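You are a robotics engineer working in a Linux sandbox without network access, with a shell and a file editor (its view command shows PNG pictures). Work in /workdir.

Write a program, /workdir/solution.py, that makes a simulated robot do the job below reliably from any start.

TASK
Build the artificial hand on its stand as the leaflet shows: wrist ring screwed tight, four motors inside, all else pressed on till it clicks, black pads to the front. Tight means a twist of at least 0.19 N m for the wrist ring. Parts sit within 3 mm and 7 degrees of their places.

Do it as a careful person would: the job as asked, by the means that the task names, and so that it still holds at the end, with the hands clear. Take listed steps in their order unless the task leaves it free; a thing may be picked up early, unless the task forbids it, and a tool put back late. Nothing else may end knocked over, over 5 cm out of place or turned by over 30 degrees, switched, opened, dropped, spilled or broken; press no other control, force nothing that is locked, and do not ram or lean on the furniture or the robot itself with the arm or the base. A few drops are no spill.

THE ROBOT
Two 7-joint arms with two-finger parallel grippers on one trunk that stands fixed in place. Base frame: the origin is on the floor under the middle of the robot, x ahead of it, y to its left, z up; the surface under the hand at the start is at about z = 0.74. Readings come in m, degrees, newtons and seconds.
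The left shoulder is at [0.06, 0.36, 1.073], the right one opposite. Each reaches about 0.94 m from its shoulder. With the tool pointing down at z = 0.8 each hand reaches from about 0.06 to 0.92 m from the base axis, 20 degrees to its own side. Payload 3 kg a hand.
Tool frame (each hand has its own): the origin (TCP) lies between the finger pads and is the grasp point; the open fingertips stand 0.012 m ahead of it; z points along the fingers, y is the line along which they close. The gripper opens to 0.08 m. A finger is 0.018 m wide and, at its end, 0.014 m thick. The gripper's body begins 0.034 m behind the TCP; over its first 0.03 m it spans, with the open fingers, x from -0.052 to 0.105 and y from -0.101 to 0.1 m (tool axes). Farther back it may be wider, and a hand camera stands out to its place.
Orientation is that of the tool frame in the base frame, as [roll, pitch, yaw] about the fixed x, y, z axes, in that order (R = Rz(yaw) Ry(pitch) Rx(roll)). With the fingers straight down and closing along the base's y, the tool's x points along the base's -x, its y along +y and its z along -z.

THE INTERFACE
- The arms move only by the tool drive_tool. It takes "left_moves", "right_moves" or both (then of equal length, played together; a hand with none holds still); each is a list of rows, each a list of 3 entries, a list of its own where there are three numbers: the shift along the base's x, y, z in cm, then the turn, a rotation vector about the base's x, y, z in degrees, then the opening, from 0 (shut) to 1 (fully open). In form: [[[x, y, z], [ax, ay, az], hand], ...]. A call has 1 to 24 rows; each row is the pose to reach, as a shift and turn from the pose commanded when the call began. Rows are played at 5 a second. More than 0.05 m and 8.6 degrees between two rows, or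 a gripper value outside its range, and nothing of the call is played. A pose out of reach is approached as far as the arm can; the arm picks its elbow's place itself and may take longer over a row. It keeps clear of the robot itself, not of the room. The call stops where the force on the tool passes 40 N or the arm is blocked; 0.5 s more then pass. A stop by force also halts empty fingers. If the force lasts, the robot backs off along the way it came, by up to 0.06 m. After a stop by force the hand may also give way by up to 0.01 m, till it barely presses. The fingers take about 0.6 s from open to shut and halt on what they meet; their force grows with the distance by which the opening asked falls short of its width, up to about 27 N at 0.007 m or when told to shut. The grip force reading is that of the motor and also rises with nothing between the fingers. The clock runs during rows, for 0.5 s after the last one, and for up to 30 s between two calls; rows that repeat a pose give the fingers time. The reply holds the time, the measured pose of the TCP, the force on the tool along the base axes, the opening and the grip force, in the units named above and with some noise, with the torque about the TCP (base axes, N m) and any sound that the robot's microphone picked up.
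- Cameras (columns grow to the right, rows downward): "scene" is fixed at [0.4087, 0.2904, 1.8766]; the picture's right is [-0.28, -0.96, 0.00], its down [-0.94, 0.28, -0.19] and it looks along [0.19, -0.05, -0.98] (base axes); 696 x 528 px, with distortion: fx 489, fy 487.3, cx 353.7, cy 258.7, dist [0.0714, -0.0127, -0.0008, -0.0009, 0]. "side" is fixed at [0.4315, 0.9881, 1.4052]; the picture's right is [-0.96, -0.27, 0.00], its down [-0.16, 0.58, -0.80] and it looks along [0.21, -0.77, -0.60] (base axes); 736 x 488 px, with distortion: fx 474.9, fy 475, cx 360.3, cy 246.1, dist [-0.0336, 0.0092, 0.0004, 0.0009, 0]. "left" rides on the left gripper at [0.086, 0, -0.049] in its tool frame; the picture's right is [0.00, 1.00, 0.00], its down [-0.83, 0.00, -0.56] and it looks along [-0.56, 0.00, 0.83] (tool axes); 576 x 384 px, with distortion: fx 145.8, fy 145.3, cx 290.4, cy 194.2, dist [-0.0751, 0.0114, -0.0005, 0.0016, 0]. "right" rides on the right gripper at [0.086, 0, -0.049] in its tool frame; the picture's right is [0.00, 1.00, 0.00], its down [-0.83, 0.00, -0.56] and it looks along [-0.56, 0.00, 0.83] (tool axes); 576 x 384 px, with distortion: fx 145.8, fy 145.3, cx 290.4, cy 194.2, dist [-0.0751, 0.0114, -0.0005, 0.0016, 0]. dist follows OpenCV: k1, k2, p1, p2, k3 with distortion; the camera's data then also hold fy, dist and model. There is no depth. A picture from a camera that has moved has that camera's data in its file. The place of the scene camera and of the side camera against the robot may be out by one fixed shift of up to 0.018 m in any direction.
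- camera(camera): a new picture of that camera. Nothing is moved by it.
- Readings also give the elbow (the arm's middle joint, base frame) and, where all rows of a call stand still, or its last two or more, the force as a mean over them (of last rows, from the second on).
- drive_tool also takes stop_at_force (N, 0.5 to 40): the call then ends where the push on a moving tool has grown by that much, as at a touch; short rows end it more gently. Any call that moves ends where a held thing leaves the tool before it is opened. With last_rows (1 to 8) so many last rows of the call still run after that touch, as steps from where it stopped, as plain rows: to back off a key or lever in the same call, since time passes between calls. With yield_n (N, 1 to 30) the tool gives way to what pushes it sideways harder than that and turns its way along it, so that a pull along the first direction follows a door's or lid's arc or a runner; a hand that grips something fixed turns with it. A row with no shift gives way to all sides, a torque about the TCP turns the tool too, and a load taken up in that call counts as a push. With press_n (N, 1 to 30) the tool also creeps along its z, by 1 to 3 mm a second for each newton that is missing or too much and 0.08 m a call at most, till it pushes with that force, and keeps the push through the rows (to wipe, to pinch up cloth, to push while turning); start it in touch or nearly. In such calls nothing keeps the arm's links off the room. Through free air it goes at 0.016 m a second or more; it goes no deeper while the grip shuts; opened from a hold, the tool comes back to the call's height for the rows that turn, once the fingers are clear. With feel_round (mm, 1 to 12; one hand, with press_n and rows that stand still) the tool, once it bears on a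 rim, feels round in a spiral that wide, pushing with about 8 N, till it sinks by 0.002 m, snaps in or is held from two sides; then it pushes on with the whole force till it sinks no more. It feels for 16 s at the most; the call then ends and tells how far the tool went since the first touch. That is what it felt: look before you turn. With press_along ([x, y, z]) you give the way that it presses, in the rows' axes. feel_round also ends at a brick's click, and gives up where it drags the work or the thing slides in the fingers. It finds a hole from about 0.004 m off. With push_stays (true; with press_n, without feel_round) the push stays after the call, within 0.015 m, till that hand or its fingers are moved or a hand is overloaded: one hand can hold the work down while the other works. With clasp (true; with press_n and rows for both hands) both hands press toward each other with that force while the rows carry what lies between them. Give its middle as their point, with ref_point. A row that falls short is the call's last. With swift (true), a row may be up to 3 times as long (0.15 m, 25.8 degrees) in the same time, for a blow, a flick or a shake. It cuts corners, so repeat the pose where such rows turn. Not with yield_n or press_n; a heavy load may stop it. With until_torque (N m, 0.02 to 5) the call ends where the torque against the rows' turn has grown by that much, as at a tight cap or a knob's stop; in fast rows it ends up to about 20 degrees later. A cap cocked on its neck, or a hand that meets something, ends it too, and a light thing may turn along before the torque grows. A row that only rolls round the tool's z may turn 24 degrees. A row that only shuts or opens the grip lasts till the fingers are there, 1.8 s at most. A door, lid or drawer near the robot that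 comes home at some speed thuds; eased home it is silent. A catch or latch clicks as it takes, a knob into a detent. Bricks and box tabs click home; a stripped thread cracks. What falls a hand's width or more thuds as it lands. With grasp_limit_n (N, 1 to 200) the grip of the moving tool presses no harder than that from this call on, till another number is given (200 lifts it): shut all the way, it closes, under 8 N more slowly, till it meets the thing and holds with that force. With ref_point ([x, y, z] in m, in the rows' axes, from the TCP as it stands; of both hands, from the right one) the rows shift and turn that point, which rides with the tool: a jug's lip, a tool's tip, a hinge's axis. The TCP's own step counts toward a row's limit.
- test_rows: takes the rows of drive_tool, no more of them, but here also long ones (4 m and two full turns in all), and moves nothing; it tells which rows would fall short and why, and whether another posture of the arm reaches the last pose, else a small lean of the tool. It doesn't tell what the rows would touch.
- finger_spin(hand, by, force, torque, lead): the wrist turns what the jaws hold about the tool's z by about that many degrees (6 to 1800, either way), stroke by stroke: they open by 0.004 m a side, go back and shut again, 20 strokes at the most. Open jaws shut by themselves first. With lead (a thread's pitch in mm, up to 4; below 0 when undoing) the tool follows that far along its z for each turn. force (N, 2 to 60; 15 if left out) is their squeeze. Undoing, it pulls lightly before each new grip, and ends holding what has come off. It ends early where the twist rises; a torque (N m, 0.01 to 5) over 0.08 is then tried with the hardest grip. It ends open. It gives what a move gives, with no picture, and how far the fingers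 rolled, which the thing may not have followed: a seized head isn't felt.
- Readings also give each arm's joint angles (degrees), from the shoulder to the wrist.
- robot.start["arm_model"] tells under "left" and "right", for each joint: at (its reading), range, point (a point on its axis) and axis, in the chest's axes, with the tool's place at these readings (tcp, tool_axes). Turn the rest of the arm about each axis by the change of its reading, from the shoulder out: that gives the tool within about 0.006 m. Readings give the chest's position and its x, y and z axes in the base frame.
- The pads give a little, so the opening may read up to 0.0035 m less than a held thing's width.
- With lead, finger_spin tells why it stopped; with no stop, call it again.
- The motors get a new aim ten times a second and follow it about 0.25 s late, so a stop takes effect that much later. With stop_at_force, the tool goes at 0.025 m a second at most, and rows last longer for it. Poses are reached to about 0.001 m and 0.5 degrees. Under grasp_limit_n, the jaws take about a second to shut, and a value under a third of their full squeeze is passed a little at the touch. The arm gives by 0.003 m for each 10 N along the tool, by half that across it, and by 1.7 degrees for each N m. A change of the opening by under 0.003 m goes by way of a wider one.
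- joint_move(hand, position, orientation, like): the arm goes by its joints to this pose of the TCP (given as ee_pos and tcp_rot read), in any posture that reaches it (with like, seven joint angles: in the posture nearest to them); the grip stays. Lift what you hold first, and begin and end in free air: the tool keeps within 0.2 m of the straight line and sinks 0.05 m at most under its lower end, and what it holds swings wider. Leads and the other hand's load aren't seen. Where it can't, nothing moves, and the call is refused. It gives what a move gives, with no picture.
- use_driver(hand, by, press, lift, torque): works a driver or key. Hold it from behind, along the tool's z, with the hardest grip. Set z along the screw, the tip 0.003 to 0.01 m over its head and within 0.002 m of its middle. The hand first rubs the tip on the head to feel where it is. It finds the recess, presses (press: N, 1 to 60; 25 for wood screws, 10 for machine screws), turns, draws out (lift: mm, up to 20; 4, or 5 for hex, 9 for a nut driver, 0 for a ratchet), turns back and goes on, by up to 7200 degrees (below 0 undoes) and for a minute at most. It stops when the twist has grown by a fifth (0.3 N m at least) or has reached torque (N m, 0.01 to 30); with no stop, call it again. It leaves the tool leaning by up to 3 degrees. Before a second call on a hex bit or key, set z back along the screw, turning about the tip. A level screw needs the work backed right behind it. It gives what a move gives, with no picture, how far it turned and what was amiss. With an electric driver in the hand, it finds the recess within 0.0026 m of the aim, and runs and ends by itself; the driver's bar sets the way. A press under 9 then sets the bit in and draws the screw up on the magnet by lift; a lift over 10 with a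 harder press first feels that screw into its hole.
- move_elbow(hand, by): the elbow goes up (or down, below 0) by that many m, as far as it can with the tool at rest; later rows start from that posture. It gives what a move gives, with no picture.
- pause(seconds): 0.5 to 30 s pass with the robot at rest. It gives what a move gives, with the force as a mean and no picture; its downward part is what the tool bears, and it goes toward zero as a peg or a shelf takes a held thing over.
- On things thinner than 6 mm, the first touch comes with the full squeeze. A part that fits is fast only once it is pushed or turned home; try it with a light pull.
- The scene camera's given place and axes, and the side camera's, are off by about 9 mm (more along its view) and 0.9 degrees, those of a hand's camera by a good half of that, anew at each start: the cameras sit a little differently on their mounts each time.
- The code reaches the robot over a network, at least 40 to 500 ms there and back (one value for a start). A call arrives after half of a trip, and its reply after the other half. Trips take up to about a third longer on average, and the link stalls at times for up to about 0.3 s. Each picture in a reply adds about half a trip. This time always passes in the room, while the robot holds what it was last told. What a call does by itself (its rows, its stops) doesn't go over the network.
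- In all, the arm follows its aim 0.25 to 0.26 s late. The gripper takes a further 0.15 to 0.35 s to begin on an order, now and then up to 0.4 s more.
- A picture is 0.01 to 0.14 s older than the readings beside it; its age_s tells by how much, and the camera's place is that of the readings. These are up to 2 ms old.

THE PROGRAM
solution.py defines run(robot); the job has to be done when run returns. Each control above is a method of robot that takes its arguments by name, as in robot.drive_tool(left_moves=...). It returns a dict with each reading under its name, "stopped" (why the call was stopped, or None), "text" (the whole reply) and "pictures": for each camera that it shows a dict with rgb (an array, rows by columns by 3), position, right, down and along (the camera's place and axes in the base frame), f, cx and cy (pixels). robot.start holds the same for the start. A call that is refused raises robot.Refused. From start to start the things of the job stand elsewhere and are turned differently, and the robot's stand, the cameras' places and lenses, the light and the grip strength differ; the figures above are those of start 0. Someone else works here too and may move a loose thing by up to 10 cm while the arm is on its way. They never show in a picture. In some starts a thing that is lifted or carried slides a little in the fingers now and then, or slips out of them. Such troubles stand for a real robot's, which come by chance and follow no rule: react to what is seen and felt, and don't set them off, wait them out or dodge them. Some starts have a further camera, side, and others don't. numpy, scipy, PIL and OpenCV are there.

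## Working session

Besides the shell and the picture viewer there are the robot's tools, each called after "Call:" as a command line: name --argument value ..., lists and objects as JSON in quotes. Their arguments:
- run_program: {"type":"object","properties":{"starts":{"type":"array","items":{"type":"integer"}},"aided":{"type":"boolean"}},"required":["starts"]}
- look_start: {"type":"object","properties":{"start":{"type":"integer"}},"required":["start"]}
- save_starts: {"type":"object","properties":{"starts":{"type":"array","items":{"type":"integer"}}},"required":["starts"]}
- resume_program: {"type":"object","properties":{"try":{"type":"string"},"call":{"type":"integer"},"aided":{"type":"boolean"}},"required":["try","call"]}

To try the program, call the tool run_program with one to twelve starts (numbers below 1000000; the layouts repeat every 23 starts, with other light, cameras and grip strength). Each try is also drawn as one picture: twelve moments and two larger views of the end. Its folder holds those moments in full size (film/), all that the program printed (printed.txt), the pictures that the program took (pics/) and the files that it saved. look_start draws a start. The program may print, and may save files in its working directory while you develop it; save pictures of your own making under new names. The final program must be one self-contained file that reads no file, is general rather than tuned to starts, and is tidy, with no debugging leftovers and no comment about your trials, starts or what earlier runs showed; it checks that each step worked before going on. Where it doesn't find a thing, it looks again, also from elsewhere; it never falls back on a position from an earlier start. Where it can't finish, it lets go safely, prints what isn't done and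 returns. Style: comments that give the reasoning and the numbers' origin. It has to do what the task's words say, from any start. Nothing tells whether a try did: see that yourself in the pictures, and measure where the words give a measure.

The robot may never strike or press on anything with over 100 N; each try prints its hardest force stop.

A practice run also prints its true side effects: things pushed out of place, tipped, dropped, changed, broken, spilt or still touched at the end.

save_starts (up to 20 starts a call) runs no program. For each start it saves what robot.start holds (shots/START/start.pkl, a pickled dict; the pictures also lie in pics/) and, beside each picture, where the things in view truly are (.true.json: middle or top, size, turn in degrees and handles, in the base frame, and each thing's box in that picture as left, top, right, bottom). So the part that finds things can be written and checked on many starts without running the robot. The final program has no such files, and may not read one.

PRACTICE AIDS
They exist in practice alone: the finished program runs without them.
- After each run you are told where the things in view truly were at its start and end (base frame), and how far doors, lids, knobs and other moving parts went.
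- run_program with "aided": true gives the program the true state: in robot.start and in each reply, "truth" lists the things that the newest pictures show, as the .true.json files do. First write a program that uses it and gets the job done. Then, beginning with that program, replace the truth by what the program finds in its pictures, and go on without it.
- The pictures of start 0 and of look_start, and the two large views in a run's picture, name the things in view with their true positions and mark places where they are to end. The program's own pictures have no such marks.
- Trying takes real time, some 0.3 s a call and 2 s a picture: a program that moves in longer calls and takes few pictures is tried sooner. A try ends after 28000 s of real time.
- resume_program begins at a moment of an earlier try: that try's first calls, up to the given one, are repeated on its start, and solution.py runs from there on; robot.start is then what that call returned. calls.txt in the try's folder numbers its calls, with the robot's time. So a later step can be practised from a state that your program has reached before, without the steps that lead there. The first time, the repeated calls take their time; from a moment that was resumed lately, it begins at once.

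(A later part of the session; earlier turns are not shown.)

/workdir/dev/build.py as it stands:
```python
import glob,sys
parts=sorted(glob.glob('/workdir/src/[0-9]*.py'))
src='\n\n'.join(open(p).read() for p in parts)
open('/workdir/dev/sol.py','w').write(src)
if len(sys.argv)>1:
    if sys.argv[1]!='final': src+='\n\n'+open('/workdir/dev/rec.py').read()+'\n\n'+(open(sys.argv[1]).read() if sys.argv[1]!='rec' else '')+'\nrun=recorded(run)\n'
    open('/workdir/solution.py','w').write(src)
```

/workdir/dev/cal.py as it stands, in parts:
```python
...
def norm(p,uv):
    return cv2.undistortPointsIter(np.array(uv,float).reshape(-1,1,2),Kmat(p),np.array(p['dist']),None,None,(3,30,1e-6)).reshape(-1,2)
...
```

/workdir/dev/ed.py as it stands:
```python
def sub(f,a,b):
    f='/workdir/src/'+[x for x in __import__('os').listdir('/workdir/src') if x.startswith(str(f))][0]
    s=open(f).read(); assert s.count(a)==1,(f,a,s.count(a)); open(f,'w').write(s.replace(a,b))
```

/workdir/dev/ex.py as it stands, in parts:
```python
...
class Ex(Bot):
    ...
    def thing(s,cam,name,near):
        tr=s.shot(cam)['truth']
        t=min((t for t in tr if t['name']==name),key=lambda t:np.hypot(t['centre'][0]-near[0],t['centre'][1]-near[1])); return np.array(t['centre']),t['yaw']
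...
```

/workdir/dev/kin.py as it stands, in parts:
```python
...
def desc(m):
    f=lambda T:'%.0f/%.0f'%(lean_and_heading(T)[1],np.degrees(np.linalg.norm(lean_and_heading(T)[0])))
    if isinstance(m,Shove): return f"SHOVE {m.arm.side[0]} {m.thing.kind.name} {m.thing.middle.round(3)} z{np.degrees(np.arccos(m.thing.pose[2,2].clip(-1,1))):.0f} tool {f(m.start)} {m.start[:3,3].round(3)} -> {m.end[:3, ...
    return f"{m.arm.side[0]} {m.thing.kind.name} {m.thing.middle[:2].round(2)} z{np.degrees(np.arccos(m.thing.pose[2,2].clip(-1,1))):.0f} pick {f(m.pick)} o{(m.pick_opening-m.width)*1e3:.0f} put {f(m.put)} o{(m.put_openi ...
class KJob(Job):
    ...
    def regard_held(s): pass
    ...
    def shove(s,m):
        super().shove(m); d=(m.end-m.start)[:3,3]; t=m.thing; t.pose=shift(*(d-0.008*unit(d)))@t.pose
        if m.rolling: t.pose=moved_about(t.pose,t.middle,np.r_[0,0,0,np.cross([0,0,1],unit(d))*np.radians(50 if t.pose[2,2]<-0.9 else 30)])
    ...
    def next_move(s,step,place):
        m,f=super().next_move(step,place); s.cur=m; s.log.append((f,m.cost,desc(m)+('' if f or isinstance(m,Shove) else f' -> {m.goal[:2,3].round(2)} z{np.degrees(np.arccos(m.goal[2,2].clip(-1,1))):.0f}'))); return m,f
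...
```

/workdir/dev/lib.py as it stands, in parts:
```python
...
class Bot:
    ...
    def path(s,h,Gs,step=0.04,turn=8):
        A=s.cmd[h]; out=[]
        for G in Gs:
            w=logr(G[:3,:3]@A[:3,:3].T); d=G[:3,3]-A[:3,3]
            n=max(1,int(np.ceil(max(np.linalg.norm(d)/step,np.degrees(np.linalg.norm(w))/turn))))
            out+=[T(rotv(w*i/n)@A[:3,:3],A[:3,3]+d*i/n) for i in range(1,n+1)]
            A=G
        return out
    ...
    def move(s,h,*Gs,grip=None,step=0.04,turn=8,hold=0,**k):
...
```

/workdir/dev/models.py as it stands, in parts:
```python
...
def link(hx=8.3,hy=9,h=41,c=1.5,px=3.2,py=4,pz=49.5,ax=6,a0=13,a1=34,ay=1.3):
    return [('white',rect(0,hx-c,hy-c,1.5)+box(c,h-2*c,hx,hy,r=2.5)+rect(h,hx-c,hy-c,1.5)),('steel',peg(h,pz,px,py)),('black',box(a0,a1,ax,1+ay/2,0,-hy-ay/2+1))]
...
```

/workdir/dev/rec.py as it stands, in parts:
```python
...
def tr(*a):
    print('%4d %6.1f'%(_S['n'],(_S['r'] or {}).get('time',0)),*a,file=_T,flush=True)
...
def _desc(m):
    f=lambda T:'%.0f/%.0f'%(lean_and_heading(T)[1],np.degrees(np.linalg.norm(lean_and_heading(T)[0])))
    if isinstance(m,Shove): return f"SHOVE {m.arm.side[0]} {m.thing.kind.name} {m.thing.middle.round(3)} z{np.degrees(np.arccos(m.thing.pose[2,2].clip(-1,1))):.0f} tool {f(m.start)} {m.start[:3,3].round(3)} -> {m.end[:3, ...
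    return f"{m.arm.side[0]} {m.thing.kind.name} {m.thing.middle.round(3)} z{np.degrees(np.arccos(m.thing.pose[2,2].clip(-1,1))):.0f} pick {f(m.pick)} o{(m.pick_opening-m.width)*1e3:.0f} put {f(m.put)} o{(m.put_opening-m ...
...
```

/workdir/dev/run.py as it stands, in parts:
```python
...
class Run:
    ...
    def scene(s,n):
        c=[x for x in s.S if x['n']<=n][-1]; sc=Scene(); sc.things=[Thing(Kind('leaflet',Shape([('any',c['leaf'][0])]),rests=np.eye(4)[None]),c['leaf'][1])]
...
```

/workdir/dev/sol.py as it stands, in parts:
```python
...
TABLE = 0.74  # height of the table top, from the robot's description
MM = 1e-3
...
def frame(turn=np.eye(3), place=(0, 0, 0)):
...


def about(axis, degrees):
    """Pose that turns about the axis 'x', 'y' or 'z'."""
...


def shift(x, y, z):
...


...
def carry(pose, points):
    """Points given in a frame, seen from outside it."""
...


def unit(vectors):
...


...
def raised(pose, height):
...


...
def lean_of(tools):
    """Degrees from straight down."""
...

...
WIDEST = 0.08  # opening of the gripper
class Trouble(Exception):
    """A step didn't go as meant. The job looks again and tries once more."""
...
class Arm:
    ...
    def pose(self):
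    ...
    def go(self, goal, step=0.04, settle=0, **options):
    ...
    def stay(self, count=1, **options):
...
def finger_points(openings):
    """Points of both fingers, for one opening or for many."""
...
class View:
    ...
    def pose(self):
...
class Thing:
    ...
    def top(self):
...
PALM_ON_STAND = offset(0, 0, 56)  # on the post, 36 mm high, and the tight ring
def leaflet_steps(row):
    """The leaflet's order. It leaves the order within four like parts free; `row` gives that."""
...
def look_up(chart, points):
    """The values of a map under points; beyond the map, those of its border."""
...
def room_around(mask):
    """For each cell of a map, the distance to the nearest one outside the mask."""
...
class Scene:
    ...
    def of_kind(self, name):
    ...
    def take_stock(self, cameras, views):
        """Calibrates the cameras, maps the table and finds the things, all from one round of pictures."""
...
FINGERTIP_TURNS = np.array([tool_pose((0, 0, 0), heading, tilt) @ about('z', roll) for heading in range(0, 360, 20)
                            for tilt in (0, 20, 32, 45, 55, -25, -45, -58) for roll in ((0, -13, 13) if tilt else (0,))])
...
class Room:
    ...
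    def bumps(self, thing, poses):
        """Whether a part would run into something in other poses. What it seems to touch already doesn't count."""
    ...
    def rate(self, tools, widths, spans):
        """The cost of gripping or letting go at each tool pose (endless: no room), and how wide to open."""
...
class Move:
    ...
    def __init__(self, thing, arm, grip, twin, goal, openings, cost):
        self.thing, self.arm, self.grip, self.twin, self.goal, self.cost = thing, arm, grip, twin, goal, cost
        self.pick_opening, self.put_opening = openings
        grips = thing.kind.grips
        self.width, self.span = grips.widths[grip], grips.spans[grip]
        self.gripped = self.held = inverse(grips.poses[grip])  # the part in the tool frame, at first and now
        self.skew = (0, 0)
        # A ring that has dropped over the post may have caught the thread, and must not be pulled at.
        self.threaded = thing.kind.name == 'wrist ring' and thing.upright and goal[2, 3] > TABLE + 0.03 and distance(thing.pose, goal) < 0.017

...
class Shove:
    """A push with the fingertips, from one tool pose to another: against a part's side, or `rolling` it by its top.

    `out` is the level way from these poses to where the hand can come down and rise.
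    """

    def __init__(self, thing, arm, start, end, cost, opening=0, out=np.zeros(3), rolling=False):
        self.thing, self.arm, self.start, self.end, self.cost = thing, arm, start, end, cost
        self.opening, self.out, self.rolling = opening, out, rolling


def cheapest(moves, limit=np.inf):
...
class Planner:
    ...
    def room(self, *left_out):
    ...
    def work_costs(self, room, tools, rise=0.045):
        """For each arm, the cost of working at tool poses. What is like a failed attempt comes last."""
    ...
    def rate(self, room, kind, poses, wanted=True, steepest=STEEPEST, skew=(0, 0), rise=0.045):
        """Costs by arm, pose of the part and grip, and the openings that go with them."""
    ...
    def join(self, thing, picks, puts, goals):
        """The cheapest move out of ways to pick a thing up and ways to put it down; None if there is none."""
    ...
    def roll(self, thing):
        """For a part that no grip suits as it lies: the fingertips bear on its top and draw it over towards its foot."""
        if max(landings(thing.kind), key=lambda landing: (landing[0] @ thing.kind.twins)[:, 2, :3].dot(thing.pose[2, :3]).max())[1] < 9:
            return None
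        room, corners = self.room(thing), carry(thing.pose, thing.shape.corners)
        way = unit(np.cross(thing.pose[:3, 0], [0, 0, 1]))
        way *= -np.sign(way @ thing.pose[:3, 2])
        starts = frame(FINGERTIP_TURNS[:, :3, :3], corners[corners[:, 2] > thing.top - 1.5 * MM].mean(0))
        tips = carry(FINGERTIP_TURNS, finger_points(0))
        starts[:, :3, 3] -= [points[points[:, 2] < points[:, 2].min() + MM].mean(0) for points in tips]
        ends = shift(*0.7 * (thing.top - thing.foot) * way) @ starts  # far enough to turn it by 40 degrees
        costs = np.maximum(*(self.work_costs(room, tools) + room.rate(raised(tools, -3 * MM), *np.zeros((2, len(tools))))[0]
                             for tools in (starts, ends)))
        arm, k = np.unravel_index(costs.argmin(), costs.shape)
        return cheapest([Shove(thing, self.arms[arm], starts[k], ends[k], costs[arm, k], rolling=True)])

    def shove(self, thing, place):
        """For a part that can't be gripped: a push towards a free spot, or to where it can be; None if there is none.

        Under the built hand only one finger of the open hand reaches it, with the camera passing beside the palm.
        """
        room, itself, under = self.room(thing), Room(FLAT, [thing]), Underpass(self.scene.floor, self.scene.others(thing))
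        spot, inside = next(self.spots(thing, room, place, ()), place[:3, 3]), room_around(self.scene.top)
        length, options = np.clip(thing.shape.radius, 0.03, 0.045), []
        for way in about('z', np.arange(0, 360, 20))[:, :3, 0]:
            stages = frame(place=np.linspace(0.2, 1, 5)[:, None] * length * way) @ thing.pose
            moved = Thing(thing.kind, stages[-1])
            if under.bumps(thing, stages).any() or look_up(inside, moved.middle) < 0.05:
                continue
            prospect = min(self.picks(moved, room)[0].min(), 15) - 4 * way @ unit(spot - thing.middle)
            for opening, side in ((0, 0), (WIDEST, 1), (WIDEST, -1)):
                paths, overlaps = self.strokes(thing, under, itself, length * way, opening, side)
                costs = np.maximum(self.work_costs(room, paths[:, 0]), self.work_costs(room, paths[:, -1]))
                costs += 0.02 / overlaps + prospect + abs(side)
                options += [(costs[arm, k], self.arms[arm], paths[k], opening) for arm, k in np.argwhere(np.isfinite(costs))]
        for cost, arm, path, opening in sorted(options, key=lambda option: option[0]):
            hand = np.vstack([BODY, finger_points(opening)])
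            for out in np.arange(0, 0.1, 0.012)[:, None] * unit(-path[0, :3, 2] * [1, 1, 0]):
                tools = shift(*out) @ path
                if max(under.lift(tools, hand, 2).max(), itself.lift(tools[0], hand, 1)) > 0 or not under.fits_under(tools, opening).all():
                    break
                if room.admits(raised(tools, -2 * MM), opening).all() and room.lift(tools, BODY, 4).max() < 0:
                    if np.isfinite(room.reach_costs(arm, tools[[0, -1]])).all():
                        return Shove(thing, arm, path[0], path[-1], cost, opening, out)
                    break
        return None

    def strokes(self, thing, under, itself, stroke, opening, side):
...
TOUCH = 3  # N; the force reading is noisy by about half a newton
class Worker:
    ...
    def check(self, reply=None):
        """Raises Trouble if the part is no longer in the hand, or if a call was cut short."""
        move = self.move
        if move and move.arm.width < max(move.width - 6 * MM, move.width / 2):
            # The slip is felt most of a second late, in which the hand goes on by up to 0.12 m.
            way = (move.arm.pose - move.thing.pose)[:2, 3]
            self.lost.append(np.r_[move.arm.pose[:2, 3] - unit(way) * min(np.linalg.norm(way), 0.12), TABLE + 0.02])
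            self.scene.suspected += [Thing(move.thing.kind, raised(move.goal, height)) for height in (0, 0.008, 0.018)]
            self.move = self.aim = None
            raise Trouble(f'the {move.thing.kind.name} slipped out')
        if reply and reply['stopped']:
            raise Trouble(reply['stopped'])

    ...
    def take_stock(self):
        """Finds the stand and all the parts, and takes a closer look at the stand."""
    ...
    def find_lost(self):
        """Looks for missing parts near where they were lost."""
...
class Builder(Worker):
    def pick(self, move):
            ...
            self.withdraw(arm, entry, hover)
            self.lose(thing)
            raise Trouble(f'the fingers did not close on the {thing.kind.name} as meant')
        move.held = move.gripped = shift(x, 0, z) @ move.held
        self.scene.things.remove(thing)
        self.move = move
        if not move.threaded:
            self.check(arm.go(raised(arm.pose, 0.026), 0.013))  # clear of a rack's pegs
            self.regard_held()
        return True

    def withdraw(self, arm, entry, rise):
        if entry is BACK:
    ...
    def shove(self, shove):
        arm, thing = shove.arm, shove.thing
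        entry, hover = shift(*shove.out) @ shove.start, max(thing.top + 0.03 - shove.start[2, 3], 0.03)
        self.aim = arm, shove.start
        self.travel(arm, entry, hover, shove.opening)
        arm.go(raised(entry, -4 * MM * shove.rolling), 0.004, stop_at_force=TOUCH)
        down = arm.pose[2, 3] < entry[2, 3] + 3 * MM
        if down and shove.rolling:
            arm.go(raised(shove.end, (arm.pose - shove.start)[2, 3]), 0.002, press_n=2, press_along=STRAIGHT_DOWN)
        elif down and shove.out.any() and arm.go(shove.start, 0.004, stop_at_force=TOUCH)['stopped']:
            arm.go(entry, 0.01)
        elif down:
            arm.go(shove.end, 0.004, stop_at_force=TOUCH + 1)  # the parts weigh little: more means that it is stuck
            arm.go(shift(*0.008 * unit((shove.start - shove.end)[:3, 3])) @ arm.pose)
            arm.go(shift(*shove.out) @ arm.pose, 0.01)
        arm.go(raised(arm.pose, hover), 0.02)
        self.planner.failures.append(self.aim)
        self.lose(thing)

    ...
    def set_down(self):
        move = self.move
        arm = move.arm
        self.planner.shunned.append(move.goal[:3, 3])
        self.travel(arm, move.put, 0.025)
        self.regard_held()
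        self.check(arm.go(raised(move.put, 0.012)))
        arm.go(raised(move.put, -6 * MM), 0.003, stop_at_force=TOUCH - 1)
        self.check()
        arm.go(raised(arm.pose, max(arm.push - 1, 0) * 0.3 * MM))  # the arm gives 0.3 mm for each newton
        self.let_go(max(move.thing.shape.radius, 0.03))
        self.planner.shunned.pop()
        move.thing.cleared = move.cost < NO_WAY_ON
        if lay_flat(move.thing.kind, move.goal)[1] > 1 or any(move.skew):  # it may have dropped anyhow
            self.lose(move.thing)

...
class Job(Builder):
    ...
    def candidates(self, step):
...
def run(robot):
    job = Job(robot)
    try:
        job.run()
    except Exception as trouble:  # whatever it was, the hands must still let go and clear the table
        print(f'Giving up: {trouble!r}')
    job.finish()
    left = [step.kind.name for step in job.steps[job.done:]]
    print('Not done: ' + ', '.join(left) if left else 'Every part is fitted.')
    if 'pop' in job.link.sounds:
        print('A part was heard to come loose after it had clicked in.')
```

View /workdir/runs/039_start59/film.png

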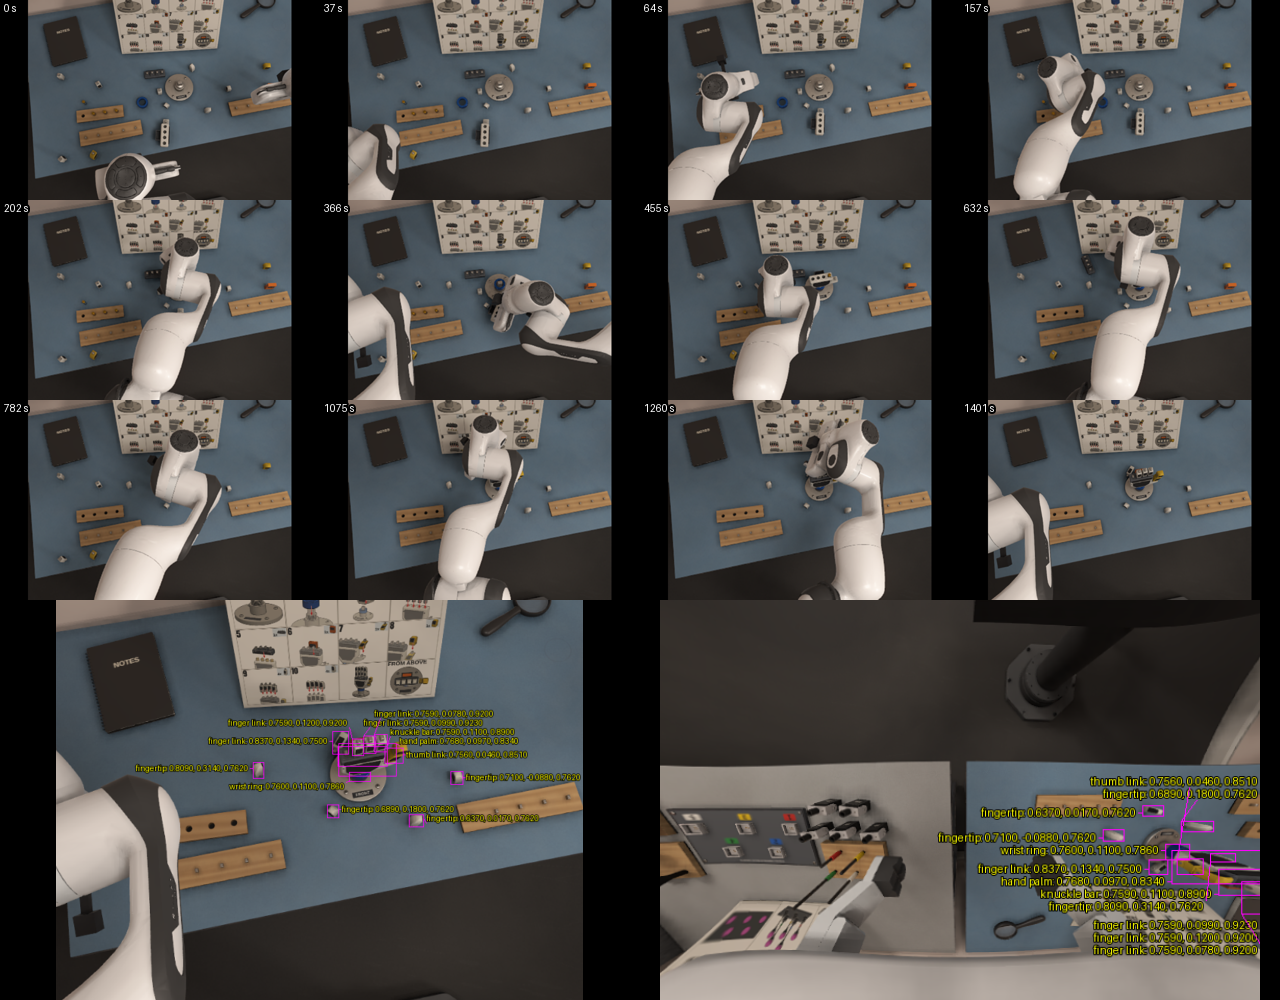

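```bash
cd /workdir/dev; ./tr.sh 031_start67 | grep -B8 -A4 " pop" | cut -c1-190; cat slips.log | cut -c1-200 | tail -20; sed -n 60,175p /workdir/src/20_arm.py
```

```text
 246 559.9 {'press_n': 5, 'feel_round': 4} pos [760. 128.2 921.5] F [0.7, 0.6, 1.5] [-1.35, 1.13, 3.1] w 17.8 d from two sides [('went', [-0.0009, 0.0002, -0.0078])]
 247 561.2 {'press_n': 10} pos [760.3 128.2 920.7] F [-3.0, 0.5, 10.7] [-2.64, 0.93, 7.92] w 17.8 
 248 562.6 {'press_n': 16} pos [760.4 128.1 920.5] F [-5.2, -0.2, 15.5] [-4.7, 1.23, 14.4] w 17.8 
 249 564.0 {'press_n': 22} pos [760.4 128.1 920.4] F [-8.2, 1.5, 21.8] [-7.6, 1.56, 20.36] w 17.8 
 252 567.2 held moved [-0. -0. 0.1 0. -0.1 0. ] E [0.1 0.2 0.5] yaw 0.0 tilt 0.1/0 | plan E [0.1 0.1 0.5] yaw 0.0 tilt 0.1/0
 254 569.6 {'sf': 3} pos [760.1 128.7 928.7] F [-0.2, -0.6, -0.6] w 17.8 TOUCH 
 254 569.6 touch - home [ 0.4 -0. 9.3] home [759.7 128.7 919.4]
 255 572.3 {'press_n': 5, 'feel_round': 4} pos [760.1 128.7 920.5] F [-0.6, -0.9, -0.4] [-0.84, -0.92, 2.12] w 17.8 d from two sides snap [('went', [-0.0002, -0.0002, -0.0004])]
 256 573.5 {} pos [760.1 128.9 920.6] F [1.2, 0.4, -0.4] [0.0, -0.18, 0.34] w 29.7 pop
 257 574.6 let go E [ 0.3 -0.3 -0.2] yaw 0.1 tilt 0.0/0
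 257 574.6 MOVE l finger link [0.815 0.348 0.765] z0 pick -37/20 o12 put -90/20 o12 tcp[-4. -1. 38.] w20 c2.4 -> [0.76 0.15 0.898]
 260 578.9 confirm moved [-0.7 -0.3 -0. 0. 0. -0.5] E [-1.2 0.3 0. ] yaw 0.1 tilt 0.0/0
 262 582.2 {'sf': 4} pos [810.4 350.4 779.3] F [-0.3, 0.0, 0.7] w 31.6 
 102 284.8 !! travel stopped in row 5 (left hand): the held thing left the tool
 102 284.8 !! pick stopped in row 5 (left hand): the held thing left the tool
== 030_start60 picks 23 drops 0
== 030_start61 picks 20 drops 0
== 031_start62 picks 24 drops 0
== 031_start65 picks 22 drops 0
== 031_start66 picks 21 drops 0
 225 498.8 {} pos [790.5 162.1 969.6] F [0.7, -1.1, 0.0] w 0.0 ng left the tool thud
 225 498.8 !! travel the battery slipped out
 236 523.4 search found [('battery', [0.746, 0.064, 0.763], '')] missing
 309 661.2 {} pos [753.8 132.7 950.6] F [0.2, 0.2, 0.3] w 0.1 ng left the tool thud
 309 661.2 !! travel the finger link slipped out
 322 689.2 search found [('finger link', [0.764, 0.2, 0.761], '?')] missing
 331 713.5 search found missing ['finger link']
== 031_start67 picks 23 drops 0
== 031_start68 picks 23 drops 0
== 031_start72 picks 30 drops 0
 400 854.9 {} pos [764.9 250. 931.9] F [-1.3, -2.4, 1.9] w 0.1 ng left the tool 
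 400 854.9 !! travel the finger link slipped out
 408 870.9 search found [('finger link', [0.816, 0.348, 0.75], '')] missing
    def joints(self):
        return np.radians(self.read('joint angles'))

    @property
    def width(self):
        return self.read('width')

    @property
    def push(self):
        """The force with which the hand bears down."""
        return self.link.readings.get(f'{self.side}_mean force', self.read('ft_force'))[2]

    @property
    def wound(self):
        """Whether the shoulder or the wrist has flipped, the elbow has drifted aside, or another joint is at its end."""
        return (flipped(self.joints) or (np.abs(self.joints[[0, 2]]) > np.radians([95, 38])).any()
                or np.delete(np.abs(self.limits - self.joints[:, None]), 3, 0).min() < np.radians(2))

    def chain(self, joints):
        """For each row of joint angles: the tool's pose, and a point and the axis of every joint."""
        pose, points, axes = frame(place=np.zeros((len(joints), 3))), [], []
        for i in range(7):
            points.append(carry(pose, self.points[i:i + 1])[:, 0])
            axes.append(pose[:, :3, :3] @ self.axes[i])
            turn = rotation((joints[:, i] - self.zero[i])[:, None] * self.axes[i])
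            pose = pose @ frame(turn, self.points[i] - turn @ self.points[i])
        return pose @ self.tool, np.stack(points, 1), np.stack(axes, 1)

    def stretch(self, goals):
        """Distance from the shoulder to the wrist, which is 0.719 m with the elbow at its stop.

        By the arm model the wrist lies 0.207 m behind the TCP and 0.088 m off the tool's axis.
        """
        span = goals[..., :3, 3] - 0.207 * goals[..., :3, 2] - self.shoulder
        along = (span * goals[..., :3, 2]).sum(-1)
        return np.hypot(along, np.sqrt(np.maximum((span ** 2).sum(-1) - along ** 2, 0)) - 0.088)

    def correction(self, joints, goals, free=np.ones(7)):
        """The least change of the free joints that leads towards tool poses, and how far off these are.

        A turn counts as the way that it makes on a lever of 0.3 m.
        """
        pose, points, axes = self.chain(joints)
        turn = rotation_vector(goals[:, :3, :3] @ np.swapaxes(pose[:, :3, :3], 1, 2))
        error = np.concatenate([(goals - pose)[:, :3, 3], 0.3 * turn], 1)
        rates = np.concatenate([np.cross(axes, pose[:, None, :3, 3] - points), 0.3 * axes], 2) * free[:, None]
        step = (rates @ np.linalg.solve(np.swapaxes(rates, 1, 2) @ rates + 1e-4 * np.eye(6), error[..., None]))[..., 0]
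        return step / np.maximum(1, np.abs(step).max(1, keepdims=True) / 0.35), np.linalg.norm(error, axis=1)

    def track(self, poses):
        """The joint angles that the arm will take as it goes through tool poses, and how far it will miss each."""
        joints, passed, misses = self.joints[None], [], []
        for pose in poses:
            for _ in range(8):
                step, miss = self.correction(joints, pose[None])
                joints = np.clip(joints + step, *self.limits.T)
                if miss < 2 * MM:
                    break
            passed.append(joints)
            misses.append(miss)
        return np.vstack(passed), np.hstack(misses)

    def solve(self, goals):
        """Joint angles for tool poses, with the elbow up, and which of the poses they reach."""
        def bearing(poses):
            span = poses[..., :3, 3] - 0.2 * poses[..., :3, 2] - self.shoulder
            return np.arctan2(span[..., 1], span[..., 0])

        def twist(poses):
            return np.radians(lean_and_heading(poses)[1]) - bearing(poses)

        joints = np.tile(self.zero, (len(goals), 1))
        joints[:, 0] += np.sign(self.axes[0, 2]) * (bearing(goals) - bearing(self.tool))
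        joints[:, [2, 4]] = 0
        roll = self.zero[6] + np.sign(self.axes[6, 2]) * (twist(goals) - twist(self.tool))
        middle = self.limits[6].mean()
        joints[:, 6] = middle + np.radians(wrap(np.degrees(roll - middle)))
        free = np.array([1, 1, 0, 1, 1, 1, 1])  # the third joint would swing the elbow aside
        margin = np.radians([5, 3, 5, 5, 10, 10, 12])  # the arm's own choice of posture differs a little
        for _ in range(25):
            step, miss = self.correction(joints, goals, free)
            joints = np.clip(joints + step, self.limits[:, 0] + margin, self.limits[:, 1] - margin)
        return joints, (miss < 1 * MM) & ~flipped(joints)

    def turn_to(self, goal):
        """The change of heading that leads to a pose without winding the last joint past its stop."""
        turn = wrap(lean_and_heading(goal)[1] - lean_and_heading(self.pose)[1])
        roll = np.sign(self.axes[6, 2]) * np.degrees(self.solve(goal[None])[0][0, 6] - self.joints[6])
        return turn + 360 * round((roll - turn) / 360)

    def rows(self, poses):
        """Rows counted from the measured pose, which takes out the arm's steady error of about 1 mm."""
        now = self.pose
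        turns = np.degrees(rotation_vector(poses[:, :3, :3] @ now[:3, :3].T))
        return [[(100 * (pose - now)[:3, 3]).tolist(), turn.tolist(), self.opening / WIDEST]
                for pose, turn in zip(poses, turns)]

    def play(self, poses, settle=0, **options):
        """Goes through the poses and rests `settle` rows at the last. Returns the last reply."""
        poses = np.concatenate([poses] + [poses[-1:]] * settle)
        for part in np.array_split(poses, -(-len(poses) // 22)):  # 22 rows turn less than 180 degrees
            reply = self.link.call('drive_tool', **{f'{self.side}_moves': self.rows(part)}, **options)
            if reply['stopped']:
                break
        return reply

    def go(self, goal, step=0.04, settle=0, **options):
        return self.play(blend(self.pose, goal, step=step), settle, **options)

    def stay(self, count=1, **options):
        rows = [[[0, 0, 0], [0, 0, 0], self.opening / WIDEST]] * count
        return self.link.call('drive_tool', **{f'{self.side}_moves': rows}, **options)

    def set_fingers(self, opening):
        self.opening = min(opening, WIDEST)
        return self.stay()
```

```bash
cd /workdir/dev; export OMP_NUM_THREADS=1; cat > e1.py <<'E'
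from ed import sub
sub(60,'''        room, corners = self.room(thing), carry(thing.pose, thing.shape.corners)
        way = unit(np.cross(thing.pose[:3, 0], [0, 0, 1]))
        way *= -np.sign(way @ thing.pose[:3, 2])
        starts = frame(FINGERTIP_TURNS[:, :3, :3], corners[corners[:, 2] > thing.top - 1.5 * MM].mean(0))
        tips = carry(FINGERTIP_TURNS, finger_points(0))
        starts[:, :3, 3] -= [points[points[:, 2] < points[:, 2].min() + MM].mean(0) for points in tips]
        ends = shift(*0.7 * (thing.top - thing.foot) * way) @ starts  # far enough to turn it by 40 degrees
        costs = np.maximum(*(self.work_costs(room, tools) + room.rate(raised(tools, -3 * MM), *np.zeros((2, len(tools))))[0]
                             for tools in (starts, ends)))
        arm, k = np.unravel_index(costs.argmin(), costs.shape)
        return cheapest([Shove(thing, self.arms[arm], starts[k], ends[k], costs[arm, k], rolling=True)])
''','''        way = unit(np.cross(thing.pose[:3, 0], [0, 0, 1]))
        way *= -np.sign(way @ thing.pose[:3, 2])
        return self.drag(thing, self.room(thing), 0.7 * (thing.top - thing.foot) * way)  # far enough to turn it by 40 degrees

    def drag(self, thing, room, stroke, surcharge=0):
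        """A stroke with the fingertips bearing on a part's top; None if the hand has no room for it."""
        corners = carry(thing.pose, thing.shape.corners)
        starts = frame(FINGERTIP_TURNS[:, :3, :3], corners[corners[:, 2] > thing.top - 1.5 * MM].mean(0))
        tips = carry(FINGERTIP_TURNS, finger_points(0))
        starts[:, :3, 3] -= [points[points[:, 2] < points[:, 2].min() + MM].mean(0) for points in tips]
        ends = shift(*stroke) @ starts
        costs = np.maximum(*(self.work_costs(room, tools) + room.rate(raised(tools, -3 * MM), *np.zeros((2, len(tools))))[0]
                             for tools in (starts, ends)))
        arm, k = np.unravel_index(costs.argmin(), costs.shape)
        return cheapest([Shove(thing, self.arms[arm], starts[k], ends[k], costs[arm, k] + surcharge, dragging=True)])
''')
sub(60,'''against a part's side, or `rolling` it by its top.''','''against a part's side, or `dragging` it by its top.''')
sub(60,'''out=np.zeros(3), rolling=False):''','''out=np.zeros(3), dragging=False):''')
sub(60,'''self.opening, self.out, self.rolling = opening, out, rolling''','''self.opening, self.out, self.dragging = opening, out, dragging''')
sub(70,'''-4 * MM * shove.rolling)''','''-4 * MM * shove.dragging)''')
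sub(70,'''if down and shove.rolling:''','''if down and shove.dragging:''')
sub(60,'''        length, options = np.clip(thing.shape.radius, 0.03, 0.045), []
''','''        length, options, drags = np.clip(thing.shape.radius, 0.03, 0.045), [], []
''')
sub(60,'''            for opening, side in ((0, 0), (WIDEST, 1), (WIDEST, -1)):
''','''            drags.append(self.drag(thing, room, length * way, prospect + 5))  # less sure than a push: the part may roll
            for opening, side in ((0, 0), (WIDEST, 1), (WIDEST, -1)):
''')
sub(60,'''                        return Shove(thing, arm, path[0], path[-1], cost, opening, out)
                    break
        return None
''','''                        return cheapest(drags + [Shove(thing, arm, path[0], path[-1], cost, opening, out)])
                    break
        return cheapest(drags)
''')
sub(70,'''        if move and move.arm.width < max(move.width - 6 * MM, move.width / 2):
''','''        if move and move.arm.width < max(move.width - 6 * MM, move.width / 2):
            if move.arm.width > 3 * MM and move.arm.stay(3) and move.arm.width > 3 * MM:  # the fingers take 0.6 s to shut
                move.width, move.held, move.dangling = move.arm.width, shift(0, 0, 0.015) @ move.held, True
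                raise Trouble(f'the {move.thing.kind.name} has slid down, and hangs by a thinner piece')
''')
sub(60,'''        self.skew = (0, 0)
''','''        self.skew, self.dangling = (0, 0), False
''')
sub(70,'''        self.regard_held()
        self.check(arm.go(raised(move.put, 0.012)))
        arm.go(raised(move.put, -6 * MM), 0.003, stop_at_force=TOUCH - 1)
''','''        if not move.dangling:
            self.regard_held()
            self.check(arm.go(raised(move.put, 0.012)))
        arm.go(raised(move.put, -0.02 if move.dangling else -6 * MM), 0.003, stop_at_force=TOUCH - 1)
''')
sub(70,'''> 1 or any(move.skew):  # it''','''> 1 or any(move.skew) or move.dangling:  # it''')
sub(70,'''    if 'pop' in job.link.sounds:
''','''    if job.link.sounds.count('snap') - job.link.sounds.count('pop') < sum(step.kind.latches for step in job.steps[:job.done]):
''')
E
python e1.py; python build.py; cat resume.py; cat t.py | head -40; cat kin.py | head -50
```

```text
"python resume.py tag:call[:steps] ... -> solution.py that goes on from those moments (dev only)"
import sys,re,base64,zlib,subprocess
from run import *
ST={}
for a in sys.argv[1:]:
    tag,n,*more=a.split(':'); n=int(n); R=Run(tag); c=[x for x in R.S if x['n']<=n][-1]; sc=R.scene(n)
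    last=[l for l in open(R.path+'/trace.txt') if ('MOVE' in l or 'STAGE' in l) and int(l.split()[0])<=n][-1]
    m=np.array(re.search(r'\[(.*?)\]',last).group(1).split(),float); side={'l':'left','r':'right'}[last.split()[3]]
    k=min(range(len(c['things'])),key=lambda i:np.linalg.norm(sc.things[i+1].middle-m))
    st={x:y for x,y in R.L[0][2].items() if x in('arm_model','chest axes','chest position')}
    st['pictures']={h:{**{x:R.L[0][2]['pictures'][h][x] for x in('f','fy','cx','cy','dist')},'shape':R.L[0][2]['pictures'][h]['rgb'].shape} for h in('left','right')}
    L=lambda x:np.asarray(x).tolist()
    t=[r for _,_,r in R.L[:n+1] if 'left_ee_pos' in r][-1]['time']
    ST[round(t,1)]=dict(start=st,err=L(c['err']),col=L(c['col']),mounts=[L(x.mount) for x in R.cams.values()],things=[(a,L(b),d) for a,b,d in c['things']],leaf=[L(x) for x in c['leaf']],maps=[L(x) for x in R.S[0]['maps']],k=k,side=side,steps=int(more[0]) if more else 1)
    print(tag,n,t,last[:100])
open('res_state.py','w').write('import base64,zlib\n_RS=pickle.loads(zlib.decompress(base64.b64decode(%r)))\n'%base64.b64encode(zlib.compress(pickle.dumps(ST)))+'''
_init=Job.__init__
def _resumed(s,robot):
    c=s._c=_RS[min(_RS,key=lambda t:abs(t-robot.start['time']))]; A=np.array
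    st={**robot.start,**c['start']}; st['pictures']={h:{**p,'rgb':np.zeros(p['shape'])} for h,p in st['pictures'].items()}; robot.start=st
    _init(s,robot); sc=s.scene
    for cam,e,col,m in zip(s.cameras.values(),c['err'],c['col'],c['mounts']): cam.error=A(e); cam.table_colour=A(col); cam.mounts=[A(m)]*20
    sc.things=[Thing(Kind('leaflet',Shape([('any',c['leaf'][0])]),rests=np.eye(4)[None]),A(c['leaf'][1]))]
    for name,P,b in c['things']: t=Thing(KINDS[name],A(P)); t.built=b; sc.things.append(t)
    sc.beyond,sc.top,sc.floor=A(c['maps'][0]),A(c['maps'][1]),A(c['maps'][2],np.float32)
    _S['r']=robot.start
def _run(s):
    c=s._c; sc=s.scene; stand,=sc.of_kind('stand'); _state(s,'stock'); s.origin,sc.handled=stand.pose@PALM_ON_STAND,True
    shoulder=min((arm.shoulder for arm in s.arms),key=lambda p:np.linalg.norm(p-stand.middle))
    s.steps=leaflet_steps(range(4)[::-1 if (stand.middle-shoulder)@stand.pose[:3,0]>0 else 1]); s.done=sum(t.built for t in sc.things)
    arm,=[a for a in s.arms if a.side==c['side']]; s.out=[arm]; s.planner.working=arm; arm.opening=0
    t=sc.things.pop(c['k']+1); way=(arm.pose-t.pose)[:2,3]; s.lost=[np.r_[arm.pose[:2,3]-unit(way)*min(np.linalg.norm(way),0.12),TABLE+0.02]]
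    sc.suspected=[Thing(t.kind,raised(s.origin@s.steps[s.done].place,h)) for h in(0,0.008,0.018)]; s.find_lost()
    for step in s.steps[s.done:s.done+c['steps']]: s.carry_out(step); s.done+=1
Job.__init__=_resumed; Job.run=_run
''')
subprocess.run(['python','build.py','res_state.py'])
from run import *
def near(R,lo,hi,p,n):
    c=[]
    for i,v in R.V.items():
        if lo<=i<=hi:
            _,span,seen=v.locate(np.array([p]))
            if seen[0]: c.append((span[0],i))
    return [i for _,i in sorted(c)[:n]]
def cut(R,i,p,half=55,scale=4):
    v=R.V[i]; px=v.camera.project(carry(inverse(v.pose),np.array([p])))[0].round().astype(int)
    im=cv2.copyMakeBorder(v.rgb,half,half,half,half,cv2.BORDER_CONSTANT)[px[1]:px[1]+2*half,px[0]:px[0]+2*half]
    im=cv2.resize(im,None,fx=scale,fy=scale,interpolation=cv2.INTER_CUBIC); im=np.clip(255*(im/255.)**0.7,0,255).astype(np.uint8)
    cv2.putText(im,str(i),(2,14),0,0.5,(255,255,0),1); return im
if __name__=='__main__':
    ims=[]
    for tag,lo,hi,p in (('033_start53',136,170,[0.829,0.255,0.778]),('033_start51',148,182,[0.726,0.117,0.773]),('033_start51',224,250,[0.757,0.089,0.773])):
        R=Run(tag); ims+=[cut(R,i,p,70,3) for i in near(R,lo,hi,p,4)]
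    sheet(ims,4,'a.png')
"planner test with a robot that only has kinematics"
from det import *
import traceback
class Fake:
    Refused=Replay.Refused
    def __init__(s,start): s.start=start; s.r=dict(start); s.t=0; s.calls=0; s.notes=[]; s.jm=0
    def joint_move(s,hand,like,position,orientation):
        s.jm+=1; s.r=dict(s.r); s.r.update({hand+'_ee_pos':position,hand+'_tcp_rot':orientation,hand+'_joint angles':like,'stopped':None}); return s.r
    def drive_tool(s,**k):
        side='left' if 'left_moves' in k else 'right'; a=s.job.arms[side=='right']; rows=k[side+'_moves']; P=a.pose
        Q=np.array([frame(rotation(np.radians(r[1]))@P[:3,:3],P[:3,3]+np.array(r[0])/100) for r in rows]); A=np.concatenate([P[None],Q])
        assert distance(A[1:],A[:-1]).max()<0.0501 and angle_between(A[1:],A[:-1]).max()<8.6 and len(rows)<=24,(distance(A[1:],A[:-1]).max(),angle_between(A[1:],A[:-1]).max())
        s.t+=0.2*len(rows)+0.9; s.calls+=1; s.top=max(getattr(s,'top',0),Q[:,2,3].max()*(s.job.move is not None))
        J,miss=a.track(Q); fl=s.job.planner.room().forearm_lift(a,J)[0].max()
        if miss.max()>4e-3 or flipped(J).any() or fl>0.01: s.notes.append('%s %s miss %.0f flip %d fore %.0f %s'%(side[0],s.job.log[-1][2][:60] if s.job.log else '',miss.max()*1e3,flipped(J).any(),fl*1e3,np.degrees(J[-1]).round()))
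        s.r=dict(s.r); s.r.update({side+'_ee_pos':Q[-1,:3,3].tolist(),side+'_tcp_rot':Rotation.from_matrix(Q[-1,:3,:3]).as_euler('xyz',degrees=True).tolist(),side+'_joint angles':np.degrees(J[-1]).tolist(),'stopped':None,side+'_width':max(rows[-1][2]*0.08,s.job.width)})
        return s.r
class NoView:
    def aim(s,t): return t
def desc(m):
    f=lambda T:'%.0f/%.0f'%(lean_and_heading(T)[1],np.degrees(np.linalg.norm(lean_and_heading(T)[0])))
    if isinstance(m,Shove): return f"SHOVE {m.arm.side[0]} {m.thing.kind.name} {m.thing.middle.round(3)} z{np.degrees(np.arccos(m.thing.pose[2,2].clip(-1,1))):.0f} tool {f(m.start)} {m.start[:3,3].round(3)} -> {m.end[:3,3].round(3)} o{m.opening*1e3:.0f} out {(m.out*1e3).round()} c{m.cost:.1f}"
    return f"{m.arm.side[0]} {m.thing.kind.name} {m.thing.middle[:2].round(2)} z{np.degrees(np.arccos(m.thing.pose[2,2].clip(-1,1))):.0f} pick {f(m.pick)} o{(m.pick_opening-m.width)*1e3:.0f} put {f(m.put)} o{(m.put_opening-m.width)*1e3:.0f} tcp{(inverse(m.held)[:3,3]*1e3).round()} w{m.width*1e3:.0f} c{m.cost:.1f}{' SKEW'+str(m.skew) if any(m.skew) else ''}"
class KJob(Job):
    width=0
    def take_stock(s):
        for a in s.arms: s.park(a)
        return s.scene.of_kind('stand')[0]
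    def confirm(s,t,v): s.width=s.cur.width
    def regard_held(s): pass
    def find_missing(s): s.find_lost()
    def find_lost(s):
        s.lost.clear()
        while s.gone:
            t=s.gone.pop(); t.pose=lay_flat(t.kind,t.pose)[0]; t.pose=raised(t.pose,TABLE-t.foot+0.012*(np.linalg.norm((t.middle-s.origin[:3,3])[:2])<0.0595)); t.cleared=False; s.scene.things.append(t)
    def lose(s,t): s.gone.append(t); super().lose(t)
    def shove(s,m):
        super().shove(m); d=(m.end-m.start)[:3,3]; t=m.thing; t.pose=shift(*(d-0.008*unit(d)))@t.pose
        if m.rolling: t.pose=moved_about(t.pose,t.middle,np.r_[0,0,0,np.cross([0,0,1],unit(d))*np.radians(50 if t.pose[2,2]<-0.9 else 30)])
    def press_on(s,step): s.lower_onto(step); s.let_go(0.03)
    screw_on=press_on
    def let_go(s,r): s.width=0; super().let_go(r)
    def next_move(s,step,place):
        m,f=super().next_move(step,place); s.cur=m; s.log.append((f,m.cost,desc(m)+('' if f or isinstance(m,Shove) else f' -> {m.goal[:2,3].round(2)} z{np.degrees(np.arccos(m.goal[2,2].clip(-1,1))):.0f}'))); return m,f
def sim(st,verbose,tweak=None):
    link,arms,cams,V,sc=cached(st); R=Fake(link.robot.start); j=KJob(R); R.job=j; j.scene=j.planner.scene=sc; j.log=[]; j.gone=[]; j.cur=None; t0=time.time()
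    for c in j.cameras.values(): c.shoot=NoView
    for k,n in sc.missing().items():
        P={1:shift(0.58,0.6,TABLE),16:shift(0.752,0.112,0.752)@about('z',177),20:shift(0.771,0.13,0.752)@about('z',115)}[st]; sc.things.append(Thing(k,P@k.rests[0]))
    if tweak: tweak(sc)
```

```bash
cd /workdir/dev; export OMP_NUM_THREADS=1; sed -i 's/if m.rolling:/if m.dragging and landings(t.kind) and np.linalg.norm(d)<0.029:/' kin.py; cat > cov.py <<'E'
import sys
from run import *
from kin import desc
R=Run('039_start59'); sc=R.scene(503); arms=list(R.arms.values())
stand,=sc.of_kind('stand'); origin=stand.pose@PALM_ON_STAND
j=Job.__new__(Job); j.scene=sc; j.arms=arms; j.planner=Planner(sc,arms); j.origin=origin; j.shoves=0; j.planner.working=arms[0]
shoulder=min((arm.shoulder for arm in arms),key=lambda p:np.linalg.norm(p-stand.middle))
j.steps=leaflet_steps(range(4)[::-1 if (stand.middle-shoulder)@stand.pose[:3,0]>0 else 1]); j.done=sum(t.built for t in sc.things)
for t in sc.things: t.cleared=True
step=j.steps[j.done]; place=origin@step.place
t,=j.candidates(step); P0=t.pose.copy()
def solve(verbose):
    out=''
    for j.shoves in range(6):
        if t not in sc.things: sc.things.append(t)
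        try: m,f=j.next_move(step,place)
        except Trouble as e: return out+'X'
        if verbose: print(desc(m),m.dragging if isinstance(m,Shove) else '')
        if not isinstance(m,Shove): return out+('k' if any(m.skew) else 'p')
        d=(m.end-m.start)[:3,3]; t.pose=shift(*(d-0.008*unit(d)*(not m.dragging)))@t.pose; out+='d' if m.dragging else 's'
    return out+'X'
j.lost=[]
if len(sys.argv)==1:
    t0=time.time(); print(t.middle, solve(1), time.time()-t0)
else:
    rng=np.random.default_rng(0); sc.things=[x for x in sc.things if x not in sc.loose or x is t]
    for dx in np.arange(0.15,-0.11,-0.025):
        row=[]
        for dy in np.arange(0.125,-0.126,-0.025):
            P=about('z',rng.uniform(0,360))@frame(P0[:3,:3]); t.pose=P; r=np.hypot(dx,dy)
            t.pose=shift(*(stand.middle+[dx,dy,0]-t.middle))@P; t.pose=raised(t.pose,TABLE-t.foot+0.012*(r<0.0595))
            row.append('.' if r<0.035 or 0.055<r<0.072 else solve(0))
        print('%+.3f'%dx,' '.join('%7s'%x for x in row),flush=True)
E
python cov.py
```

```text
SHOVE l finger link [0.824 0.149 0.75 ] z90 tool 93/45 [0.816 0.15  0.776] -> [0.801 0.176 0.776] o0 out [0. 0. 0.] c22.7 True
SHOVE l finger link [0.809 0.175 0.75 ] z90 tool 80/45 [0.81  0.176 0.774] -> [0.787 0.195 0.774] o0 out [0. 0. 0.] c9.3 True
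l finger link [0.79 0.19] z90 pick -36/30 o8 put -165/60 o12 tcp[ -0. -13.  34.] w18 c13.6 
[0.824  0.1486 0.7498] ddp 8.199822664260864
```

```bash
cd /workdir/dev; export OMP_NUM_THREADS=1; nohup python cov.py all > cov.log 2>&1 &
cd /workdir/dev; cat rec.py | cut -c1-220 | head -60; cat build.py
```

```text
import pickle, time as _time, traceback as _tb
_T=open('trace.txt','w'); _S={'n':0,'r':None,'truth':[]}
def tr(*a):
    print('%4d %6.1f'%(_S['n'],(_S['r'] or {}).get('time',0)),*a,file=_T,flush=True)
def _slim(r):
    r=dict(r)
    if r.get('pictures'): r['pictures']={k:{**p,'rgb':cv2.imencode('.png',p['rgb'])[1]} for k,p in r['pictures'].items()}
    return r
class Recorder:
    def __init__(s,robot):
        s.r=robot; s.start=robot.start; s.Refused=robot.Refused; s.f=open('log.pkl','wb')
        pickle.dump(('start',{},robot.start),s.f)
    def __getattr__(s,name):
        def call(**k):
            r=getattr(s.r,name)(**k); _S['n']+=1; pickle.dump((name,k,_slim(r)),s.f); s.f.flush()
            if 'left_ee_pos' in r: _S['r']=r
            if r.get('truth'): _S['truth']=r['truth']
            opts={a:b for a,b in k.items() if 'moves' not in a and a!='press_along'}
            opts={a:b for a,b in opts.items() if a not in('like','position','orientation')}
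            if name!='camera' and (opts or r.get('stopped') or r.get('heard') or any('reach' in x for x in r)):
                h=k.get('hand') or ('left' if 'left_moves' in k else 'right')
                tr('      .',name[:5],opts,'pos',(np.array(r[h+'_ee_pos'])*1e3).round(1),'F',r[h+'_ft_force'],r.get(h+'_mean force',''),'w %.1f'%(r[h+'_width']*1e3),str(r.get('stopped'))[-60:],r.get('heard',''),[(x,r[x])
            return r
        return call
_TN={'finger motor':'motor','hand palm':'palm','thumb end':'thumb tip'}
def _true(kind,pose):
    c=[t for t in _S['truth'] if _TN.get(t['name'],t['name'])==kind.name]
    if not c: return ''
    m=carry(pose,kind.shape.middle[None])[0]; t=min(c,key=lambda t:np.linalg.norm(m-t['centre']))
    return 'est-true %s yaw %.1f tilt %.1f/%s'%(((m-t['centre'])*1e3).round(1),wrap(np.degrees(np.arctan2(pose[1,0],pose[0,0]))-t['yaw']),np.degrees(np.arccos(pose[2,2].clip(-1,1))),t['tilt'])
def _vec(M): return np.round(np.r_[M[:3,3]*1e3,np.degrees(rotation_vector(M[:3,:3]))],1)
def _desc(m):
    f=lambda T:'%.0f/%.0f'%(lean_and_heading(T)[1],np.degrees(np.linalg.norm(lean_and_heading(T)[0])))
    if isinstance(m,Shove): return f"SHOVE {m.arm.side[0]} {m.thing.kind.name} {m.thing.middle.round(3)} z{np.degrees(np.arccos(m.thing.pose[2,2].clip(-1,1))):.0f} tool {f(m.start)} {m.start[:3,3].round(3)} -> {m.end[:3,
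    return f"{m.arm.side[0]} {m.thing.kind.name} {m.thing.middle.round(3)} z{np.degrees(np.arccos(m.thing.pose[2,2].clip(-1,1))):.0f} pick {f(m.pick)} o{(m.pick_opening-m.width)*1e3:.0f} put {f(m.put)} o{(m.put_opening-m
def _wrap(cls,name,after=None,before=None):
    f=getattr(cls,name)
    def g(s,*a,**k):
        b=before(s,*a) if before else None
        try: r=f(s,*a,**k)
        except Trouble as t: tr('   !!',name,t); raise
        if after:
            try: after(s,r,b,*a)
            except Exception: tr(_tb.format_exc())
        return r
    setattr(cls,name,g)
def _state(s,tag):
    sc=s.scene; pickle.dump(dict(tag=tag,n=_S['n'],err=[c.error for c in s.cameras.values()],col=[c.table_colour for c in s.cameras.values()],things=[(t.kind.name,t.pose,t.built) for t in sc.things[1:]],leaf=(sc.things[0
_ST=open('states.pkl','wb')
np.set_printoptions(suppress=True,linewidth=250)
_wrap(Job,'next_move',lambda s,r,b,*a:(tr('MOVE' if r[1] else 'STAGE',_desc(r[0])),_state(s,'move')))
_wrap(Worker,'take_stock',lambda s,r,b:(tr('stock',_vec(r.pose),'missing',[k.name for k in s.scene.missing()]),_state(s,'stock')))
_wrap(Builder,'confirm',lambda s,r,b,t,v:tr('   confirm moved',_vec(inverse(b)@t.pose),_true(t.kind,t.pose)),lambda s,t,v:t.pose)
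_wrap(Builder,'pick',lambda s,r,b,m:tr('   picked w %.1f'%(m.arm.width*1e3)))
_wrap(Builder,'regard_held',lambda s,r,b:tr('   held moved',_vec(inverse(b)@s.move.held),_true(s.move.thing.kind,s.move.arm.pose@s.move.held),'| plan',_true(s.move.thing.kind,s.move.arm.pose@b)),lambda s:s.move.held)
_wrap(Builder,'lower_onto',lambda s,r,b,st:tr('   touch - home',((s.move.arm.pose-r)[:3,3]*1e3).round(1),'home',(r[:3,3]*1e3).round(1)))
_wrap(Builder,'let_go',lambda s,r,b,*a:tr('   let go',_true(b.thing.kind,b.goal)),lambda s,*a:s.move)
_wrap(Scene,'drop_moved',lambda s,r,b,*a:r and tr('   moved:',[(t.kind.name,t.middle.round(3)) for t in r]))
_wrap(Scene,'search',lambda s,r,b,*a:tr('   search found',[(t.kind.name,t.middle.round(3).tolist(),'?'*int(t.doubtful)) for t in s.things if t not in b][:4],'missing',[k.name for k in s.missing()]),lambda s,*a:list(s.thi
for _n in('press_on','screw_on','set_down','put_aside','shove'): _wrap(Builder,_n)
import glob,sys
parts=sorted(glob.glob('/workdir/src/[0-9]*.py'))
src='\n\n'.join(open(p).read() for p in parts)
open('/workdir/dev/sol.py','w').write(src)
if len(sys.argv)>1:
    if sys.argv[1]!='final': src+='\n\n'+open('/workdir/dev/rec.py').read()+'\n\n'+(open(sys.argv[1]).read() if sys.argv[1]!='rec' else '')+'\nrun=recorded(run)\n'
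    open('/workdir/solution.py','w').write(src)
```

```bash
cd /workdir/dev; export OMP_NUM_THREADS=1; cat > dragtest.py <<'E'
def _run(s):
    stand=s.take_stock(); s.origin,s.scene.handled=stand.pose@PALM_ON_STAND,True
    rng=np.random.default_rng(1); global FINGERTIP_TURNS
    ALL=FINGERTIP_TURNS; lean=lean_of(ALL)
    for n in range(7):
        lying=[t for t in s.scene.loose if t.kind.name in('finger link','fingertip') and not t.upright]
        if not lying: tr('none lying'); return
        t=lying[0]; lo,hi=[(40,60),(15,35),(0,1),(40,60)][n%4]; FINGERTIP_TURNS=ALL[(lean>=lo)&(lean<=hi)]
        room=s.planner.room(t); m=None
        for a in rng.uniform(0,360,20):
            way=about('z',a)[:3,0]; stages=frame(place=np.linspace(0.2,1,5)[:,None]*0.04*way)@t.pose
            if room.bumps(t,stages).any() or look_up(room_around(s.scene.top),t.middle+0.04*way)<0.05: continue
            m=s.planner.drag(t,room,0.03*way)
            if m: break
        FINGERTIP_TURNS=ALL
        if not m: tr('no drag'); continue
        tr('STAGE',_desc(m),'axis',t.pose[:3,2].round(2),'way',way.round(2)); s.shove(m); s.planner.failures=[]; s.find_lost()
        tr('RESULT',[(x['centre'],x['yaw'],x['tilt']) for x in _S['truth'] if x['name']==t.kind.name and np.linalg.norm(x['centre']-t.middle)<0.06 and x['tilt']>20])
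Job.run=_run
E
python build.py dragtest.py
```

```text
(no output)
```

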